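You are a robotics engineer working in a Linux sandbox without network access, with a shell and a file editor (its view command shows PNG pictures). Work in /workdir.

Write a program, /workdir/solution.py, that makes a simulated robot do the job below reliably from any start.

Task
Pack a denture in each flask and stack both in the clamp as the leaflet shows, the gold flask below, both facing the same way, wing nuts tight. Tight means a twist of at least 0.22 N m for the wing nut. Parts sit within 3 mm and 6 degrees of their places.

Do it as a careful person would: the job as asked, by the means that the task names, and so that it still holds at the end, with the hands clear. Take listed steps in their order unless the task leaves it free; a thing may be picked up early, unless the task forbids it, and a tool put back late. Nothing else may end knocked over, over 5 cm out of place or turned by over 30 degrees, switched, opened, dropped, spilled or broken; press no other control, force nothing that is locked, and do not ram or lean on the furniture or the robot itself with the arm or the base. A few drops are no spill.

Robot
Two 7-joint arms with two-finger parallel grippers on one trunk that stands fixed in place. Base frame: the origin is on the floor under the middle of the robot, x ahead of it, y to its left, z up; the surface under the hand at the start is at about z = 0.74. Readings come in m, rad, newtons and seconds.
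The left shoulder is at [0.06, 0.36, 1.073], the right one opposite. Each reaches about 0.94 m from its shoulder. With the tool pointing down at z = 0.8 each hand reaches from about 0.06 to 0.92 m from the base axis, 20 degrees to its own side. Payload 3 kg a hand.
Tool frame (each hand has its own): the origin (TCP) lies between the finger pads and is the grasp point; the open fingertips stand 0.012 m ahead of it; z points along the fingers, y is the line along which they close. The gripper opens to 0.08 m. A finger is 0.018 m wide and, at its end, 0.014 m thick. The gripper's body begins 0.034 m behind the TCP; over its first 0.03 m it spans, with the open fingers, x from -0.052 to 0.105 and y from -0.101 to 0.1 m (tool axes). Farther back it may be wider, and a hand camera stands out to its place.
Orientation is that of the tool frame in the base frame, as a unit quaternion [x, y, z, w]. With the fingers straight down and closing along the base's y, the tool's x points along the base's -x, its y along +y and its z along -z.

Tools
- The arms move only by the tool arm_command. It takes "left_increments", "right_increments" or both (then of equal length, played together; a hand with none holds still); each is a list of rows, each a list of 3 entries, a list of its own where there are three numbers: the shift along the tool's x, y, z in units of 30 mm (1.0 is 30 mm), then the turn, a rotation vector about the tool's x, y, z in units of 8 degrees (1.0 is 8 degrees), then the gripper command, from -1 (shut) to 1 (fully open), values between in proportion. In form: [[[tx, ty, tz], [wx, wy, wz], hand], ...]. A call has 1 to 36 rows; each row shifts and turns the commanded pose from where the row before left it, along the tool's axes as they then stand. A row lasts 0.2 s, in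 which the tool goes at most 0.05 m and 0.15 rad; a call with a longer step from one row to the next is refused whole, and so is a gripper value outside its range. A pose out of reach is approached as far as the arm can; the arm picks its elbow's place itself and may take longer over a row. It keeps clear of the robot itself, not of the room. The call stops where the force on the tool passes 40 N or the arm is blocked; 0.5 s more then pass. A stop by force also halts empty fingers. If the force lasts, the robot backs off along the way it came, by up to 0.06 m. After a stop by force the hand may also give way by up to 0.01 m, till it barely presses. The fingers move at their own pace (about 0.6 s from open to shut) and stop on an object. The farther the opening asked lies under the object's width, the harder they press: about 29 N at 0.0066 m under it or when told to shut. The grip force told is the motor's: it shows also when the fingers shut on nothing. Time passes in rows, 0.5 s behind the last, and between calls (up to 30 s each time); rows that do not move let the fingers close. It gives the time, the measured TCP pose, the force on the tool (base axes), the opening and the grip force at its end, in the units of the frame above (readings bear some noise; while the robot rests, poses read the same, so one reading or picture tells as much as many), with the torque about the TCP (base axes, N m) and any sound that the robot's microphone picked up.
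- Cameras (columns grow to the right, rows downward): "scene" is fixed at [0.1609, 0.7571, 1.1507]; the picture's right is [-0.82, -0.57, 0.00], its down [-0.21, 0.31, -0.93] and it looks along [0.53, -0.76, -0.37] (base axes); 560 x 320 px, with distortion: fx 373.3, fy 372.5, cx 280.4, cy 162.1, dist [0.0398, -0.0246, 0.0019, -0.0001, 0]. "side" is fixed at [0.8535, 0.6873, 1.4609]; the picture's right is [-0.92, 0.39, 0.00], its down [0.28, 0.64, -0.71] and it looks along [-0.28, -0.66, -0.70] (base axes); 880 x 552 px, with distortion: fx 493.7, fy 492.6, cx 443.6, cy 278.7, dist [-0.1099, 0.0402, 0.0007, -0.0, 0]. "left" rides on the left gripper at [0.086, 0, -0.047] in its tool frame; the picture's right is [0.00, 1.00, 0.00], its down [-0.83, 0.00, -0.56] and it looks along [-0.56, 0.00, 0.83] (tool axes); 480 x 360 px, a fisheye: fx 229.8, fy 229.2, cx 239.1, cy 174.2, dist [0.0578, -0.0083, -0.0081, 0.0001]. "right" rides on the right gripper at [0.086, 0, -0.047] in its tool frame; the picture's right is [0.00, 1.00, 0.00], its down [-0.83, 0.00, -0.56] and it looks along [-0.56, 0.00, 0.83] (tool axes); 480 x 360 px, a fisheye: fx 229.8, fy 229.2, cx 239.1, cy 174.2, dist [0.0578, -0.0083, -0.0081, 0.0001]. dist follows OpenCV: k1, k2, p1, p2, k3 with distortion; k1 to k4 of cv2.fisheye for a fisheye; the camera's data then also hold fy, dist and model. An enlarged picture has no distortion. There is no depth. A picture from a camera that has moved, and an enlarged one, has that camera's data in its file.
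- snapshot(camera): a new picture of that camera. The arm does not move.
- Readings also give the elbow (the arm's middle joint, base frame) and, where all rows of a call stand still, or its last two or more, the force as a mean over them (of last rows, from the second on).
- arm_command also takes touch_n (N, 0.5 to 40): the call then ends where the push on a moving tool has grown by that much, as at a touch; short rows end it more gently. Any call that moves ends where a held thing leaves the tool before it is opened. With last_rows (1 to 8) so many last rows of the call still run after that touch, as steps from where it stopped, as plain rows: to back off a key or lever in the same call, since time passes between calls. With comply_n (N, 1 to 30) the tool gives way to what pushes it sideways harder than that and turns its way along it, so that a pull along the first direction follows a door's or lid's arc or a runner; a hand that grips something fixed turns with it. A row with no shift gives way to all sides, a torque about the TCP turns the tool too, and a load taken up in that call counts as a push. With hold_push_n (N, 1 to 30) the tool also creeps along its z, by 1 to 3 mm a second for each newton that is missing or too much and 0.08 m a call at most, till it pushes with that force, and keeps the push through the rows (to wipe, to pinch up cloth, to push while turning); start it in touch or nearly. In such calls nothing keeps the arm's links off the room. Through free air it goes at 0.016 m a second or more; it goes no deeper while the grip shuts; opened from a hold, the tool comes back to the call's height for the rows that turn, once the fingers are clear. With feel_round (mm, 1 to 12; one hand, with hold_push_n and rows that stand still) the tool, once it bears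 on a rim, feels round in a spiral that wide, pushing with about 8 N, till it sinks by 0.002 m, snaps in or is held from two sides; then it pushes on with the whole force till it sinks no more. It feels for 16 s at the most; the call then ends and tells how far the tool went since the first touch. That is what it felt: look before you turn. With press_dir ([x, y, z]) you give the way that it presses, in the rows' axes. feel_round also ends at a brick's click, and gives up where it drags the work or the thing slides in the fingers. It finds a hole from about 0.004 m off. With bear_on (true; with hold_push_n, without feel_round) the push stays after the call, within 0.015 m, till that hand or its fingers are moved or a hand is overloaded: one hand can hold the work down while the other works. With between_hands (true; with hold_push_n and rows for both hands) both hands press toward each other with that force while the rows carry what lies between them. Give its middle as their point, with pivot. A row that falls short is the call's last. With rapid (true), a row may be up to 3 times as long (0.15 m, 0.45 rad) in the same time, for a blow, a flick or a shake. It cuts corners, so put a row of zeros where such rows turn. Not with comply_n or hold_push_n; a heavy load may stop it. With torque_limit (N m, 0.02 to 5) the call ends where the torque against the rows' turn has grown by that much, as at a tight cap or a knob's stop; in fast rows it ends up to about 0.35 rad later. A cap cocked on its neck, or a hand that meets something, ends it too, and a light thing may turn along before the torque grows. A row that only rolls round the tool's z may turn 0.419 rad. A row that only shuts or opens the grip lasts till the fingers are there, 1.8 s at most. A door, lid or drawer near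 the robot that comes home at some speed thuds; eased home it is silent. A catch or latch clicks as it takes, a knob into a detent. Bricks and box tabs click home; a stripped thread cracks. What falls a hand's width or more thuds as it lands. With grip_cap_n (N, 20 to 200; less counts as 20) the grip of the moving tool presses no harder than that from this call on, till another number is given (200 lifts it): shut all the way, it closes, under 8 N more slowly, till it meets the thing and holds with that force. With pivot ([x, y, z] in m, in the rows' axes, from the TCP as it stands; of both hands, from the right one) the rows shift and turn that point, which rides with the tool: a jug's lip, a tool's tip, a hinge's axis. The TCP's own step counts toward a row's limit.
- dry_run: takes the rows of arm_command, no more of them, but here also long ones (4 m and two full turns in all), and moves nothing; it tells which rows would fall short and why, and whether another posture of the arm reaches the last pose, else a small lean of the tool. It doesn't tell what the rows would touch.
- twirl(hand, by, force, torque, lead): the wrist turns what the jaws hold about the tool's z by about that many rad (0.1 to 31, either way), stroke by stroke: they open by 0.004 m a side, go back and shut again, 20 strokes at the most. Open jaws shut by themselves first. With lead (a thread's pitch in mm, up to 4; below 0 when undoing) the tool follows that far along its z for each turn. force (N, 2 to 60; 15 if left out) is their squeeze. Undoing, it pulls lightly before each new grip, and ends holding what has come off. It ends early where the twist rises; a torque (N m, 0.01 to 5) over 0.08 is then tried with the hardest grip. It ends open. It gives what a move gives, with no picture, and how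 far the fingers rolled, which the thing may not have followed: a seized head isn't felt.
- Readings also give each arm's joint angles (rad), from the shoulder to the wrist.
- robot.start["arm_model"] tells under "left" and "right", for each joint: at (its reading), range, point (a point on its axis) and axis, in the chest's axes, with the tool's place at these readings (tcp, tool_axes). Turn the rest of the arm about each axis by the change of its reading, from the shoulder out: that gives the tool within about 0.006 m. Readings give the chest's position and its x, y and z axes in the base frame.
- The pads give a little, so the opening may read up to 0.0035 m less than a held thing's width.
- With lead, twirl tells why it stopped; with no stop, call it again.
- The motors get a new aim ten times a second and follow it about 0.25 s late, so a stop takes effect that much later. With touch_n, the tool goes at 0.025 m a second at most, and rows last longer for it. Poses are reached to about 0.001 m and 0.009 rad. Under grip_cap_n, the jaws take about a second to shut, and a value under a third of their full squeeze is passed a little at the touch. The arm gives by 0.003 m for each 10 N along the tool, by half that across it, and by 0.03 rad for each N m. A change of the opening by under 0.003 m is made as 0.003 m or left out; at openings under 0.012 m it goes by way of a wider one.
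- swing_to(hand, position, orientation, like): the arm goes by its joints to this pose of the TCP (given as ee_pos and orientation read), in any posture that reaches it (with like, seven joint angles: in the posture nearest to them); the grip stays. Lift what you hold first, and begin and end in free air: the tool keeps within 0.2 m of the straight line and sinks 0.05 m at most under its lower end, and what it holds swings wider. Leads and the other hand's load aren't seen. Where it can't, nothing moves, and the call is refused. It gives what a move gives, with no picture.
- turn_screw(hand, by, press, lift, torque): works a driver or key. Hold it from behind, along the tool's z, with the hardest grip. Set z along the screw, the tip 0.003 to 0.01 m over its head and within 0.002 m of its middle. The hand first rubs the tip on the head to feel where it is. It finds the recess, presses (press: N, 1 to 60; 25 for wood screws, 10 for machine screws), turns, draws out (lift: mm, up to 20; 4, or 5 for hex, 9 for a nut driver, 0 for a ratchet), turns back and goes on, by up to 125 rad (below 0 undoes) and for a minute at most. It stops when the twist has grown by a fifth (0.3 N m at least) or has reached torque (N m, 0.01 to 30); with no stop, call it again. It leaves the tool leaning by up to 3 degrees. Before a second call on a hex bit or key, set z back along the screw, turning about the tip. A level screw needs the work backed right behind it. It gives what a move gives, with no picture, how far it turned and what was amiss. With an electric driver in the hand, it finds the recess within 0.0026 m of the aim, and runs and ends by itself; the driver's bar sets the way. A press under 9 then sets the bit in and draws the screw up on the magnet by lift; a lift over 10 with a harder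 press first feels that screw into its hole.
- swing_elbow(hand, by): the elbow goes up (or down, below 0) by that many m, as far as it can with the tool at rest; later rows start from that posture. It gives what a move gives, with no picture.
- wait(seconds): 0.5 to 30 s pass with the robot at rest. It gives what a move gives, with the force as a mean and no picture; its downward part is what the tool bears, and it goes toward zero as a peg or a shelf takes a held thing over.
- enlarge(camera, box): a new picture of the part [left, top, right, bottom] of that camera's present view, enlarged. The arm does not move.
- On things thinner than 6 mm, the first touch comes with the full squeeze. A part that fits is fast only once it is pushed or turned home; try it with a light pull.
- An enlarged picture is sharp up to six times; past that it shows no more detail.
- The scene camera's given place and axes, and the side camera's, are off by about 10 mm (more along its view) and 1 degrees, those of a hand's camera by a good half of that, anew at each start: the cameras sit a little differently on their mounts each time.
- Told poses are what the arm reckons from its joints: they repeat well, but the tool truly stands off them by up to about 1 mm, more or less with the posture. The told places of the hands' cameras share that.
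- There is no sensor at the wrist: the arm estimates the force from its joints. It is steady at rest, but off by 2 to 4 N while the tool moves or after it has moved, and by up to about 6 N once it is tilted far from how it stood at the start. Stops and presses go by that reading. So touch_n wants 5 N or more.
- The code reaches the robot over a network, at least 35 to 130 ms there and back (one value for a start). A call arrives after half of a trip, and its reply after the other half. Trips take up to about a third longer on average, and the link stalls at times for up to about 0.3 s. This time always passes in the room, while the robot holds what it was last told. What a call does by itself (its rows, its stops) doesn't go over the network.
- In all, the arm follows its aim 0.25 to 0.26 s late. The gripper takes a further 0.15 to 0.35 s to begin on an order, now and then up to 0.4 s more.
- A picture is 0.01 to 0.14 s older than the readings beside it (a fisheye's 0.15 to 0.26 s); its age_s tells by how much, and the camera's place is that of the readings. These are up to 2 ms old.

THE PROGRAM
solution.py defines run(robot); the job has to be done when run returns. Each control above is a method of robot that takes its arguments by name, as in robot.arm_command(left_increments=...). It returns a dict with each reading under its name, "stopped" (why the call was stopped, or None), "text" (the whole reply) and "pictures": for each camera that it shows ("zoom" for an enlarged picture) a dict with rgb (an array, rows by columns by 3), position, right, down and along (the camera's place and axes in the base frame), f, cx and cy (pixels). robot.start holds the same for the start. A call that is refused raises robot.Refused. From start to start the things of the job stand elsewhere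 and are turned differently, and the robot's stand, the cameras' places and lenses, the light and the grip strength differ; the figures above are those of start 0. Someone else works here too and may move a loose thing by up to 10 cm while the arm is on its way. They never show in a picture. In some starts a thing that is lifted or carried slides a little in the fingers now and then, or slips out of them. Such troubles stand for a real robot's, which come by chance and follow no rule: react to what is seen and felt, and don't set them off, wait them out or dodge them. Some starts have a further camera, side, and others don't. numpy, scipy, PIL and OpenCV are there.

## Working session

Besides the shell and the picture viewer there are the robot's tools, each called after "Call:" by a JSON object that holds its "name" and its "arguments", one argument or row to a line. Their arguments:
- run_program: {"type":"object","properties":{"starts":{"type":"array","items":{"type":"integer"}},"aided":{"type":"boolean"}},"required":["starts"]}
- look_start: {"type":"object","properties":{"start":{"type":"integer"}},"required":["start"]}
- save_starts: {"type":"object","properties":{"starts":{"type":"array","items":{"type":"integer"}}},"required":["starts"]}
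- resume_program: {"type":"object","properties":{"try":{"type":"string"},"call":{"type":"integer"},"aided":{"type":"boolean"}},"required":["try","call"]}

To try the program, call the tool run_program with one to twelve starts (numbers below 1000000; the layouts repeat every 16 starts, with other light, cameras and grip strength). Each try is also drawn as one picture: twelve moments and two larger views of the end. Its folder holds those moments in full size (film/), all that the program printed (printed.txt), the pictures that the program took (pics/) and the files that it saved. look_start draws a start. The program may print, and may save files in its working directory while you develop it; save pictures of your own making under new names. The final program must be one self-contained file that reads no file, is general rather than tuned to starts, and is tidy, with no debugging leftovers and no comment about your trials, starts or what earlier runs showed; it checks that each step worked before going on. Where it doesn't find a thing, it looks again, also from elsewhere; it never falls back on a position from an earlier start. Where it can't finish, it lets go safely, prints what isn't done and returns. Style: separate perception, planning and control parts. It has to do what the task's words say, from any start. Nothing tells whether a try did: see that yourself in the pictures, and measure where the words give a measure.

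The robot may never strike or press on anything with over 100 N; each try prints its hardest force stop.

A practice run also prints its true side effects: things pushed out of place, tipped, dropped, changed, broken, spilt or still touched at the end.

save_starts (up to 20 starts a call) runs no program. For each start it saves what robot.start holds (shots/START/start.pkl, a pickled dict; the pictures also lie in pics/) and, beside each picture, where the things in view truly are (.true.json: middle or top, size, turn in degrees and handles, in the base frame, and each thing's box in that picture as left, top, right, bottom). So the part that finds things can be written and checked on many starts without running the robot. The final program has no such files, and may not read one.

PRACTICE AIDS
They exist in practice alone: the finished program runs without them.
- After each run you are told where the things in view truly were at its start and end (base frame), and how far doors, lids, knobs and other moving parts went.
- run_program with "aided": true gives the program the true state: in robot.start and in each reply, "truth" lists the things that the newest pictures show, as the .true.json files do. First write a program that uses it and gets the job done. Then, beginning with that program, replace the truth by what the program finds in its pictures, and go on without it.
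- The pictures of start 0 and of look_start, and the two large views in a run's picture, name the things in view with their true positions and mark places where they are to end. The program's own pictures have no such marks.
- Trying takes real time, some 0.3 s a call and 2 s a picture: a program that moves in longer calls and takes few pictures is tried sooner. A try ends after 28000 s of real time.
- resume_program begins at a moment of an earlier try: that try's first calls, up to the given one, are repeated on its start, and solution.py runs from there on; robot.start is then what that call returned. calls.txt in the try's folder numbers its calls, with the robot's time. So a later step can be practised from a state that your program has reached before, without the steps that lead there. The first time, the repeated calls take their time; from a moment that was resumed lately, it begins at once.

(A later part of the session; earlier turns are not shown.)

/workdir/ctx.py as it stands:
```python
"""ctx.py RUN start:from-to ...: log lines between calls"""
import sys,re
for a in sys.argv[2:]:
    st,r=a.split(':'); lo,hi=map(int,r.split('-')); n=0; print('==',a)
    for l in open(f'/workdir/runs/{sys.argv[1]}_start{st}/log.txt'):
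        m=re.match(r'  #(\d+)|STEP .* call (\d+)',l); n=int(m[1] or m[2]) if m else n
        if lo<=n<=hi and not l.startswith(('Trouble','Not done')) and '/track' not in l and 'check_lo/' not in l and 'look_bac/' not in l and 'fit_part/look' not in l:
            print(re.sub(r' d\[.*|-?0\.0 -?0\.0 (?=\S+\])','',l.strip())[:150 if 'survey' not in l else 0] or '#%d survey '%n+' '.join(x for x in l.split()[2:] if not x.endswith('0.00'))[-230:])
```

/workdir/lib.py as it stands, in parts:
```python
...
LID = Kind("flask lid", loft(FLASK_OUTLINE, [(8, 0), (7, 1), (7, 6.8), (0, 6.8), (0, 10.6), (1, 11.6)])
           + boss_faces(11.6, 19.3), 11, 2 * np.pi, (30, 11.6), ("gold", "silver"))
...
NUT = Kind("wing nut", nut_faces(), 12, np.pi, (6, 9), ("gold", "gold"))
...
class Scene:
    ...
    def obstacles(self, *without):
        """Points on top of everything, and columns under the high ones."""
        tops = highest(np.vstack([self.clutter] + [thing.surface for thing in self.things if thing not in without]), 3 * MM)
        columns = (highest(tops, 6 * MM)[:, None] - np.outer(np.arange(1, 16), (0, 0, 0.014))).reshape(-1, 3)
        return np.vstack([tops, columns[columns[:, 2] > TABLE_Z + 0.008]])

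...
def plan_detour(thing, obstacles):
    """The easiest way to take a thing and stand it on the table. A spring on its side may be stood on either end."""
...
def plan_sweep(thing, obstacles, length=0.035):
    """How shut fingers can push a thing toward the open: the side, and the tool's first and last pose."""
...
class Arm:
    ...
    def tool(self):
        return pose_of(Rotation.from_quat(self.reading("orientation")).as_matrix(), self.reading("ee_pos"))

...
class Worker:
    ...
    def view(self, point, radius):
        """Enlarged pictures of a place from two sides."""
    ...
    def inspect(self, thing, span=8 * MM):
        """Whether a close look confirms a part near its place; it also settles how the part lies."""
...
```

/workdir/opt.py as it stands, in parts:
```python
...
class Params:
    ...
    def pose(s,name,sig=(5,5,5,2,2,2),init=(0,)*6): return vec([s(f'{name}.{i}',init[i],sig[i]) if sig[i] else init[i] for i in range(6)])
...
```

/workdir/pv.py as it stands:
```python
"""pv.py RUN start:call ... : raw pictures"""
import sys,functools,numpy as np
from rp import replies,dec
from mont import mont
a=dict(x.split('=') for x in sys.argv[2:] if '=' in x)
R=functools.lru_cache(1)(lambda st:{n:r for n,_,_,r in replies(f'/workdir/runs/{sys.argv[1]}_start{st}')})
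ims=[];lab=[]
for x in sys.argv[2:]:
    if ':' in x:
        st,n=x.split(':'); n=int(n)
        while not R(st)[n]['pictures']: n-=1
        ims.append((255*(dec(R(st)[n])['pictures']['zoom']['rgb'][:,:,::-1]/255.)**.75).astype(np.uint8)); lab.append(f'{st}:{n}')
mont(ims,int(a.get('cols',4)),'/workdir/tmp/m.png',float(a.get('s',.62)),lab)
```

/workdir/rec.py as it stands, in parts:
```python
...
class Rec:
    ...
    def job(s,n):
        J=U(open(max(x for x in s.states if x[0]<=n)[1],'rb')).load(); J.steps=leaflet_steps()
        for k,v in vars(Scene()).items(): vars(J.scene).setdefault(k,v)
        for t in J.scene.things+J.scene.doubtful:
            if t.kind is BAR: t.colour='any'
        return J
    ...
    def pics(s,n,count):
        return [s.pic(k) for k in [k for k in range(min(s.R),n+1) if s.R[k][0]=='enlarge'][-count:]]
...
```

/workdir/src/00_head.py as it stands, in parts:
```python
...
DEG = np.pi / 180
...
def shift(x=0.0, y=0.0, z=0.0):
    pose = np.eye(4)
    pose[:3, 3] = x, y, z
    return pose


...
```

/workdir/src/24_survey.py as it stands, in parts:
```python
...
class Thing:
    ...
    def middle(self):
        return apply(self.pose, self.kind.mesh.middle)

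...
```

```bash
cd /workdir; python ctx.py 037 84:514-545 | cut -c1-150 | head -30; grep -n -A7 'def lean_and_spin\|def middle_spin' src/30_plan.py | cut -d- -f2-; python - <<'E'
from rec import *
np.set_printoptions(precision=3,suppress=True)
r=Rec(37,84)
for n in (533,534,535,536,537,617,618,619,992,993):
    x=r.last[n]; kw=r.R[n][1]; s='right' if n>540 else 'left'
    print(n,r.R[n][0],x[s+'_ee_pos'],x[s+'_force'],x[s+'_finger_gap'],np.array(kw.get('position',0)),np.array(x[s+'_joint angles']).round(2))
E
sed -n 362,440p src/30_plan.py
```

```text
== 84:514-545
#514 STOP stopped (right hand): the held thing left the tool; the commanded pose is now the measured one
#514 TEXT ', 0.0002], [-0.0001, 1.0, -0.0003], [-0.0002, 0.0003, 1.0]]\nheard: thud\nstopped (right hand): the held thing left the tool; the commanded
#514 MISHAP the flask lid slipped out of the fingers
#515 open_to 8.0 gap 8.2 N 0 F[ 0.  2. -0.] [619.2 34.1 1001.3|6.4 -1.4 -75.3]
#520 fit_anyh/fit LID 0.58 [610.4 56.9 874.8|89.7]
#520 fit_anyh/fit LID 0.62 [610.6 57.5 874.2|0.3 1.4 89.1]
#520 fit_anyh/fit LID 0.73 [609.8 57.2 887.9|1.3 -0.8 -88.8]
#524 fit_anyh/fit LID 0.53 [644.0 52.5 745.9|165.5]
#524 fit_anyh/fit LID 0.68 [643.2 55.8 764.4|-39.8 -5.1 -169.1]
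#524 fit_anyh/fit LID 0.56 [608.3 42.3 769.7|-24.7 21.8 104.5]
#524 MISHAP no way to take the flask lid
#528 fit_anyh/fit LID 0.58 [610.2 57.8 874.2|90.4]
#528 fit_anyh/fit LID 0.60 [609.9 57.6 874.0|-1.3 1.0 89.8]
#528 fit_anyh/fit LID 0.74 [608.4 57.8 888.8|5.8 -0.4 -89.7]
pick flask lid [607.9 58.3 889.9|5.8 -0.4 -89.7] left lean 6 cost 7.9 ((0, 0, 3.5), 90) -> [0.0 0.0 7.1|-180.0]
#530 => track 0.62* 0.58 [609.1 59.8 890.8|3.9 -1.4 -90.5]
#532 => track 0.53* 0.48 [609.8 59.0 888.0|5.1 -4.1 -87.0]
#534 MISHAP something is in the way of the flask lid
#539 fit_anyh/fit LID 0.32 [597.3 59.1 881.9|179.0]
#539 fit_anyh/fit LID 0.32 [614.5 57.6 880.5|7.2 -13.3 87.4]
#539 fit_anyh/fit LID 0.64 [606.5 59.9 887.7|10.4 -7.6 -93.0]
#543 fit_anyh/fit LID 0.77 [611.4 57.8 764.4|92.1]
#543 fit_anyh/fit LID 0.76 [604.3 60.6 765.1|18.9 0.2 179.2]
#543 fit_anyh/fit LID 0.81 [611.1 52.6 775.7|5.4 13.8 -180.0]
454:def middle_spin(side, point):
    """The spin of a tool at this point that leaves the last joint in the middle of its range."""
    x, y, _ = point - shoulder_of(side)
    return np.arctan2(y, x) + OUTWARD[side] * ROLL_MIDDLE


460:def lean_and_spin(side, tool):
    """A tool's attitude as a lean from the vertical and a spin that the last joint can follow."""
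    axis = np.cross((0, 0, -1), tool[:3, 2])
    lean = unit(axis) * np.arccos(np.clip(-tool[2, 2], -1, 1))
    middle = middle_spin(side, tool[:3, 3])
    return np.r_[lean[:2], middle + wrap(yaw_of(turn(*-lean) @ tool @ DOWN) - middle)]


533 arm_command [0.606, 0.062, 0.9193] [-0.4, -0.1, -0.7] 0.0796 0 [ 0.44  0.36  0.06  2.03 -0.    0.64 -1.13]
534 arm_command [0.6099, 0.0619, 0.9013] [-2.6, 0.4, 6.3] 0.08 0 [ 0.44  0.4   0.06  2.02 -0.    0.61 -1.13]
535 arm_command [0.6092, 0.0628, 0.9965] [-1.7, -0.3, -3.5] 0.0796 0 [ 0.42  0.25  0.07  1.97  0.    0.81 -1.13]
536 swing_to [0.604, 0.0068, 1.0133] [-0.6, 1.1, 0.0] 0.0796 [0.604 0.007 1.013] [ 0.6   0.36 -0.02  1.74  0.01  1.05  0.07]
537 enlarge [0.604, 0.0068, 1.0133] [-0.6, 1.1, 0.0] 0.0796 0 [ 0.6   0.36 -0.02  1.74  0.01  1.05  0.07]
617 enlarge [0.4326, -0.3239, 1.0182] [0.2, 1.3, 1.4] 0.08 0 [ 0.06 -0.27  0.02  2.47  0.03  1.26  0.07]
618 swing_to [0.4486, -0.4471, 1.0109] [2.1, 5.0, 1.2] 0.08 [ 0.435 -0.526  1.01 ] [-0.21 -0.3  -0.01  2.54  0.01  1.03 -0.05]
619 arm_command [0.3791, -0.3803, 1.06] [1.5, 2.8, 3.4] 0.08 0 [-0.12 -0.73  0.05  2.76  0.04  1.12 -0.1 ]
992 enlarge [0.4469, -0.3391, 1.0184] [0.2, 2.6, 2.9] 0.08 0 [ 0.03 -0.23  0.02  2.43  0.02  1.26  0.04]
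993 swing_to [0.4523, -0.4477, 1.0107] [1.4, 6.7, 2.7] 0.08 [ 0.436 -0.525  1.01 ] [-0.22 -0.29 -0.    2.52 -0.    1.04 -0.05]

def plan_handover(side, kind, grip, held):
    """How the other hand can take a part that is held by its underside: the pose of the giving tool, and the pinch."""
    other = SIDES[side == SIDES[0]]
    giving = finger_boxes(release_opening(grip))
    takes = []
    for take in GRIPS[kind]:
        opening = (take.width + 14) * MM
        for frame in take.frames():
            frame = frame @ shift(z=take.depth * MM - PAD_TIP)
            room = min(box_clearance(giving, apply(held @ frame, box_corners(finger_boxes(gap))).T)
                       for gap in (take.width * MM, opening))
            if room > 3 * MM:
                takes.append(Pinch(other, take, frame, inverse(frame), opening, take.cost + 5 * max(1 - room / 0.03, 0)))
    best, best_cost = None, np.inf
    for roll in np.arange(0, 360, 20) * DEG:
        pose = MEETING @ turn(x=OUTWARD[side] * np.pi / 2) @ turn(z=roll) @ shift(*-kind.mesh.middle)
        offer = Posture(side, pose @ inverse(held))
        for take in takes if offer.reachable else ():
            posture = Posture(other, pose @ take.tool)
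            cost = take.cost + sum(arm.strain + abs(arm.joints[6] - ROLL_MIDDLE) / 2 for arm in (offer, posture))
            if posture.reachable and cost < best_cost:
                best, best_cost = (pose @ inverse(held), replace(take, tool=pose @ take.tool, cost=cost)), cost
    return best


def hemmed_in(thing, detour):
    """Whether its surroundings leave no way to take a thing, or for the bar or a small part only a risky one."""
    limit = 9 if thing.kind is BAR else 16 if thing.kind.small else np.inf
    return detour is None or detour.cost > limit and detour.cost > plan_detour(replace(thing), np.zeros((0, 3))).cost + 5


def plan_haul(thing, sledge, scene, moves, limit):
    """How to slide a flat part, the sledge, by one of the moves so that a thing then costs less than the limit to take.

    The thing is the sledge itself, or lies on or against it.
    """
    riders = [sledge] + scene.riders(sledge, 0.5)
    cargo = highest(np.vstack([part.surface[:0 if part is thing else None] for part in riders]), 3 * MM)
    staying = scene.obstacles(thing, *riders)
    heavy = cKDTree(scene.obstacles(sledge, *(part for part in scene.loose if part.kind.small))[:, :2])
    best, best_cost = None, np.inf
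    for move in moves:
        moved = replace(sledge, pose=nudged(sledge.pose, move))
        pushed = [part for part in scene.loose if part.kind.small and part not in riders and part.overlap(moved) > 0]
        if thing in pushed or heavy.query(moved.surface[:, :2])[0].min() < 3 * MM:
            continue
        pose = nudged(thing.pose, move * (thing in riders))
        if thing not in riders and tilt_of(pose) < 75 * DEG:
            pose = levelled(pose, TABLE_Z)
        after = plan_detour(replace(thing, pose=pose, failures=()), np.vstack([staying, cargo + move]))
        there = Surroundings(staying, moved.middle)
        pinch = after and after.cost < limit and plan_pinch(sledge, scene.obstacles(sledge), lambda pinch, _: np.mean(
            [there.cost(pinch.side, nudged(pinch.tool, share * move), pinch.opening) for share in (0.15, 0.33, 0.66, 1)]))
        if pinch and after.cost + pinch.cost + 4 * len(pushed) < best_cost:
            best, best_cost = (pinch, move), after.cost + pinch.cost + 4 * len(pushed)
    return best


def plan_sweep(thing, obstacles, length=0.035):
    """How shut fingers can push a thing toward the open: the side, and the tool's first and last pose."""
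    body = thing.surface
    foot, top = body[:, 2].min(), body[:, 2].max()
    before, after = Surroundings(np.vstack([obstacles, body]), thing.middle), Surroundings(obstacles, thing.middle)
    low, tall = (cKDTree(obstacles[obstacles[:, 2] > z, :2]) for z in (foot + 4 * MM, TABLE_Z + 0.06))
    tips = box_corners(finger_boxes(0)[::3])
    leans = [np.eye(4)] + [turn(*rim * lean * DEG) for lean in (15, 30, 45) for rim in circle(1, count=8)]
    options = []
    for way in np.arange(0, 360, 30) * DEG:
        ahead = turn(z=way)[:3, 0]
        track = thing.middle[:2] + np.outer((0, length / 2, length), ahead[:2])
        room, headroom = low.query(track)[0] - thing.kind.mesh.radius, tall.query(track)[0]
        if room[1:].min() < min(room[0], 0) + MM:
            continue
        gain = 200 * min(room[2], 0.02) + 100 * (headroom[2] - headroom[0]) - 2 * ahead[0]
        for z, lean, quarter in itertools.product(np.linspace(foot + 3.5 * MM, top - 3 * MM, 3), leans, range(4)):
            tool = lean @ turn(z=way + quarter * np.pi / 2) @ DOWN
            corners = apply(tool, tips)
            back = ((body[body[:, 2] > z - 4 * MM] - thing.middle) @ ahead).min() - (corners @ ahead).max() - 4 * MM
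```

```bash
cd /workdir
sed -n 440,452p src/30_plan.py; ls runs/037_start109/state_17* runs/037_start88/state_12* | head -30 | sed 's/.*\///' | tr '\n' ' '; python ctx.py 037 109:850-856 109:931-935 88:600-604 88:683-687 | cut -c1-120; python pv.py 037 84:518 84:532 109:854 109:856 88:685 88:687 s=.55
```

```text
            back = ((body[body[:, 2] > z - 4 * MM] - thing.middle) @ ahead).min() - (corners @ ahead).max() - 4 * MM
            start = shift(*(thing.middle + back * ahead)[:2], z - corners[:, 2].min()) @ tool
            options.append((300 * (z - foot) + 10 * (1 - lean[2, 2]) + distrust(thing, start) - gain, start, ahead))
    best, best_cost = None, np.inf
    for (cost, start, ahead), side in itertools.product(sorted(options, key=lambda option: option[0]), SIDES):
        end = nudged(start, (length + 4 * MM) * ahead)
        for around, tool in ((before, start), (after, end)):
            if cost < best_cost:
                cost += around.cost(side, raised(tool, -3.4 * MM), 0)
        if cost < best_cost:
            best, best_cost = (side, start, end), cost
    return best

state_17_1009.pkl state_17_1087.pkl state_17_1165.pkl state_17_1243.pkl state_17_1321.pkl state_17_1399.pkl state_17_1477.pkl state_17_1555.pkl state_17_1633.pkl state_17_1711.pkl state_17_851.pkl state_17_931.pkl state_12_1072.pkl state_12_1150.pkl state_12_1228.pkl state_12_1306.pkl state_12_1384.pkl state_12_562.pkl state_12_604.pkl state_12_682.pkl state_12_760.pkl state_12_838.pkl state_12_916.pkl state_12_994.pkl == 109:850-856
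#851 => look_bac 0.86* 0.85 0.86 [653.5 84.3 923.9|150.0]
STEP 17 wing nut call 851 t=1316 cpu=480
#856 fit_anyh/fit NUT 0.20 [787.5 -80.8 738.3|110.2]
#856 fit_anyh/fit NUT 0.60 [797.9 -75.7 745.4|-23.4 -51.8 -154.4]
#856 MISHAP no way to take the wing nut
== 109:931-935
#931 survey r(652,21)0.92 spring(649,-41)0.93 spring(653,84)0.93 washer(649,-39)0.53 washer(653,85)0.76 board(835,58)0.8
STEP 17 wing nut call 931 t=1390 cpu=509
#935 fit_anyh/fit NUT 0.17 [787.4 -81.8 726.5|116.3]
#935 fit_anyh/fit NUT 0.73 [795.9 -77.6 748.0|-23.4 -51.8 -154.5]
#935 MISHAP no way to take the wing nut
== 88:600-604
#604 fit_anyh/fit BAR 0.91 [570.0 79.6 739.9|-0.5]
#604 fit_anyh/fit BAR 0.86 [570.9 79.4 752.6|-2.0 6.2 -179.2]
STEP 12 pressure bar call 604 t=856 cpu=136
#604 MISHAP no way to take the pressure bar
== 88:683-687
#687 fit_anyh/fit BAR 0.89 [571.0 78.5 737.1|179.8]
#687 fit_anyh/fit BAR 0.84 [571.0 78.5 749.2|-0.3 3.4 -179.6]
#687 MISHAP no way to take the pressure bar
```

View /workdir/tmp/m.png

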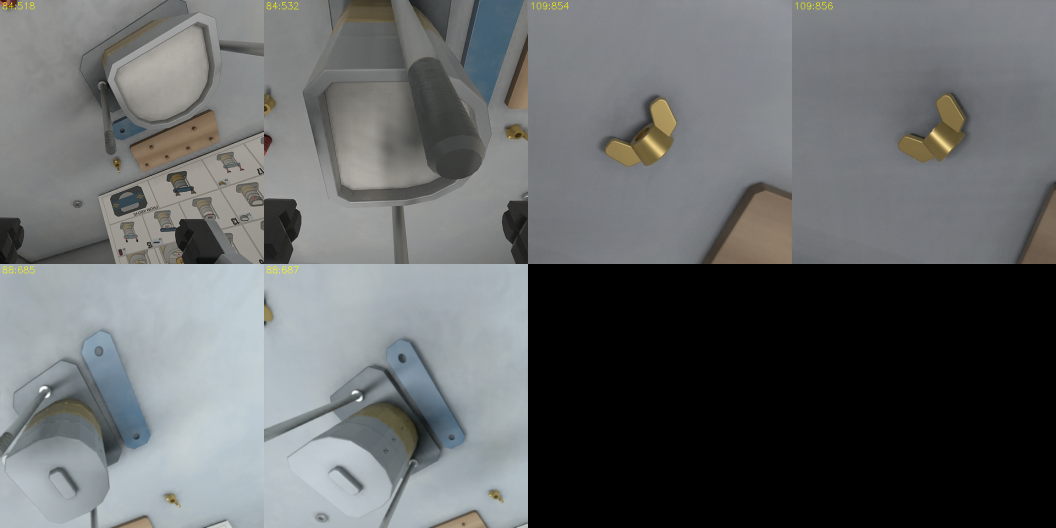

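```bash
cd /workdir && grep -A14 '^def shows_through' src/24_survey.py; cat > t20.py <<'E'
from rec import *
import time
np.set_printoptions(precision=3,suppress=True)
d=lambda p: p and (p.side,round(p.cost,1),round(np.arccos(-p.tool[2,2])/DEG),p.grip.at,p.grip.direction)
def look(r,J,n,thing,span):
    J.view=lambda *a:r.pics(n,2); return J.inspect(thing,span)
if __name__=='__main__':
    r=Rec(37,109); J=r.job(931); sc=J.scene; nuts=[t for t in sc.loose if t.kind is NUT]; print([(t.middle,round(t.score,2),len(t.failures)) for t in nuts])
    t=min(nuts,key=lambda t:np.hypot(*(t.middle[:2]-(.79,-.08)))); print(look(r,J,935,t,.008),t.pose,t.middle)
    ob=sc.obstacles(t); print('detour',d(plan_detour(t,ob)),'free',d(plan_detour(t,np.zeros((0,3)))),'sweep',plan_sweep(t,ob) is not None)
    c=sc.clutter; near=c[np.hypot(*(c[:,:2]-t.middle[:2]).T)<.07]; print(len(near),near[:12])
    tall=c[(np.hypot(*(c[:,:2]-t.middle[:2]).T)<.25)&(c[:,2]>.8)&(c[:,0]<.86)]; print(len(tall),tall[::max(len(tall)//12,1)])
    sc.clutter=sc.fixtures; ob=sc.obstacles(t); print('first clutter: detour',d(plan_detour(t,ob)),plan_sweep(t,ob) is not None)
    r=Rec(37,84); J=r.job(500); sc=J.scene; t=next(t for t in sc.loose if t.kind is LID); t.pose=shift(.619,.034,.892)
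    st=shows_through
    def s2(a,b,p): v=st(a,b,p); print(' through',b.kind.name,round(v,2)); return v
    lib.shows_through=s2
    print(look(r,J,520,t,.03),t.pose,t.score,sc.stack[-1].pose[2,3])
E
OMP_NUM_THREADS=1 python t20.py
```

```text
def shows_through(cover, thing, pictures):
    """How well the pictures confirm those edges of a thing that a cover would hide."""
    outlines = []
    for picture in pictures:
        outline = picture.visible_edges(thing.kind.mesh, thing.pose)
        covered = ~picture.visible(apply(thing.pose, outline[0]), apply(cover.pose, cover.kind.mesh.triangles))
        outlines.append([part[covered] for part in outline])
    return edge_score(pictures, outlines, thing.pose)


def small_fits(kind, pictures, known, z=TABLE_Z + 10 * MM):
    spots = [spot for picture in pictures for spot in
             (ring_spots(picture, z) if kind is WASHER else colour_spots(picture, kind.colours[0], z, known))]
    pegs = [apply(thing.pose, (x * MM, y * MM, BOARD.level * MM + kind.height / 2))
            for thing in known if thing.kind is BOARD for x, y in PEGS]
[(array([ 0.794, -0.086,  0.748]), np.float64(0.74), 0), (array([ 0.489, -0.005,  0.75 ]), np.float64(0.66), 0)]
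True [[ 0.91  -0.069 -0.408  0.796]
 [-0.414 -0.101 -0.905 -0.077]
 [ 0.021  0.993 -0.12   0.749]
 [ 0.     0.     0.     1.   ]] [ 0.792 -0.086  0.748]
detour None free ('right', np.float64(18.3), 22, (0, 0, 16.5), 0) sweep False
19 [[ 0.771 -0.123  0.954]
 [ 0.772 -0.117  0.952]
 [ 0.771 -0.111  0.953]
 [ 0.773 -0.114  0.952]
 [ 0.773 -0.112  0.952]
 [ 0.776 -0.128  0.954]
 [ 0.776 -0.127  0.954]
 [ 0.777 -0.122  0.952]
 [ 0.778 -0.119  0.952]
 [ 0.776 -0.118  0.954]
 [ 0.776 -0.115  0.953]
 [ 0.777 -0.112  0.952]]
19 [[ 0.771 -0.123  0.954]
 [ 0.772 -0.117  0.952]
 [ 0.771 -0.111  0.953]
 [ 0.773 -0.114  0.952]
 [ 0.773 -0.112  0.952]
 [ 0.776 -0.128  0.954]
 [ 0.776 -0.127  0.954]
 [ 0.777 -0.122  0.952]
 [ 0.778 -0.119  0.952]
 [ 0.776 -0.118  0.954]
 [ 0.776 -0.115  0.953]
 [ 0.777 -0.112  0.952]
 [ 0.778 -0.109  0.952]
 [ 0.776 -0.106  0.953]
 [ 0.781 -0.123  0.954]
 [ 0.781 -0.111  0.953]
 [ 0.782 -0.117  0.952]
 [ 0.782 -0.114  0.952]
 [ 0.782 -0.112  0.952]]
first clutter: detour None False
 through clamp 0.12
 through flask bottom 0.0
 through knock-out disc 0.0
 through plaster mould 0.0
 through denture 0.0
 through flask top 0.0
 through flask lid 0.0
 through flask bottom 0.0
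 through knock-out disc 0.0
 through plaster mould 0.0
 through denture 0.0
 through flask top 0.78
False [[1.    0.    0.    0.619]
 [0.    1.    0.    0.034]
 [0.    0.    1.    0.892]
 [0.    0.    0.    1.   ]] 0.8624058960928738 0.8490000000000001
```

```bash
cd /workdir && ls && wc -l src/*.py && cat mk.py && cat ed.py
```

```text
ba.py
build.sh
cal2.py
cal3.py
cal4.py
calall.py
ctx.py
dev
ds.py
dsv.py
dv.py
e10.py
e11.py
e12.py
e13.py
e14.py
e15.py
e16.py
e4.py
e5.py
e6.py
e7.py
e8.py
e9.py
ed.py
fit2.py
fitfinger.py
fitparts.py
fitsmall.py
fitunder.py
gauge.py
jt.py
lg.sh
lib.py
lib025.py
mk.py
mont.py
ms.sh
opt.py
pics
post.py
pv.py
rec.py
rp.py
runs
shots
slips.py
solution.py
src
start0
t1.py
t10.py
t11.py
t12.py
t13.py
t14.py
t15.py
t15b.py
t16.py
t17.py
t18.py
t19.py
t2.py
t20.py
t3.py
t4.py
t5.py
t6.py
t7.py
t8.py
t9.py
tmp
    98 src/00_head.py
    88 src/10_mesh.py
   134 src/15_shapes.py
   264 src/20_vision.py
    27 src/22_camera.py
   265 src/24_survey.py
    34 src/26_stereo.py
   129 src/28_scene.py
   538 src/30_plan.py
   257 src/40_arm.py
   505 src/50_job.py
  2339 total
"""mk.py [stop=K] [state=runs/X/state_..pkl] [extra=dev/foo.py]: dev build of solution.py"""
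import sys,glob,base64,zlib
a=dict(x.split('=') for x in sys.argv[1:])
lib=''.join(open(f).read() for f in sorted(glob.glob('/workdir/src/*.py'))); open('/workdir/lib.py','w').write(lib)
s=lib+open('/workdir/dev/wrap.py').read(); st=None; call=0
if 'state' in a:
    f=sorted(glob.glob(a['state']))[0]; st=base64.b64encode(zlib.compress(open(f,'rb').read())); call=int(f[:-4].split('_')[-1]); print(f,'call',call)
s+=f"_STOP={a.get('stop',99)}\n_CALL={call}\n_STATE={st}\n"+(open(a['extra']).read() if 'extra' in a else '')
open('/workdir/solution.py','w').write(s); compile(s,'s','exec')
def sub(f,a,b,n=1):
    f='/workdir/src/'+f; s=open(f).read(); assert s.count(a)>=1,(f,a[:60]); assert n==0 or s.count(a)==n,(f,a[:60],s.count(a)); open(f,'w').write(s.replace(a,b))
def span(f,a,b,new):
    f='/workdir/src/'+f; s=open(f).read(); i=s.index(a); j=s.index(b,i+1) if b else len(s); open(f,'w').write(s[:i]+new+s[j:])
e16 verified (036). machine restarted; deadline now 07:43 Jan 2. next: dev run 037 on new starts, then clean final
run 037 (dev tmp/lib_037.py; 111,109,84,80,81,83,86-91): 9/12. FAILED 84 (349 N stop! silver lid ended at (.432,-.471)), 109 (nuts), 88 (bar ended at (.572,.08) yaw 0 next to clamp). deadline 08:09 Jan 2
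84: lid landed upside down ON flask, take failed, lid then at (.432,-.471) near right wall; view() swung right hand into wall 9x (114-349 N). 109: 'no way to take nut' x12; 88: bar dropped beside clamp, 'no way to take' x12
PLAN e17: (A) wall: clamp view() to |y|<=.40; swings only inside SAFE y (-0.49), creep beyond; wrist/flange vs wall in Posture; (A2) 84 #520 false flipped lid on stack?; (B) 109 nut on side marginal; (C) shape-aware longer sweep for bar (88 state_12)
```

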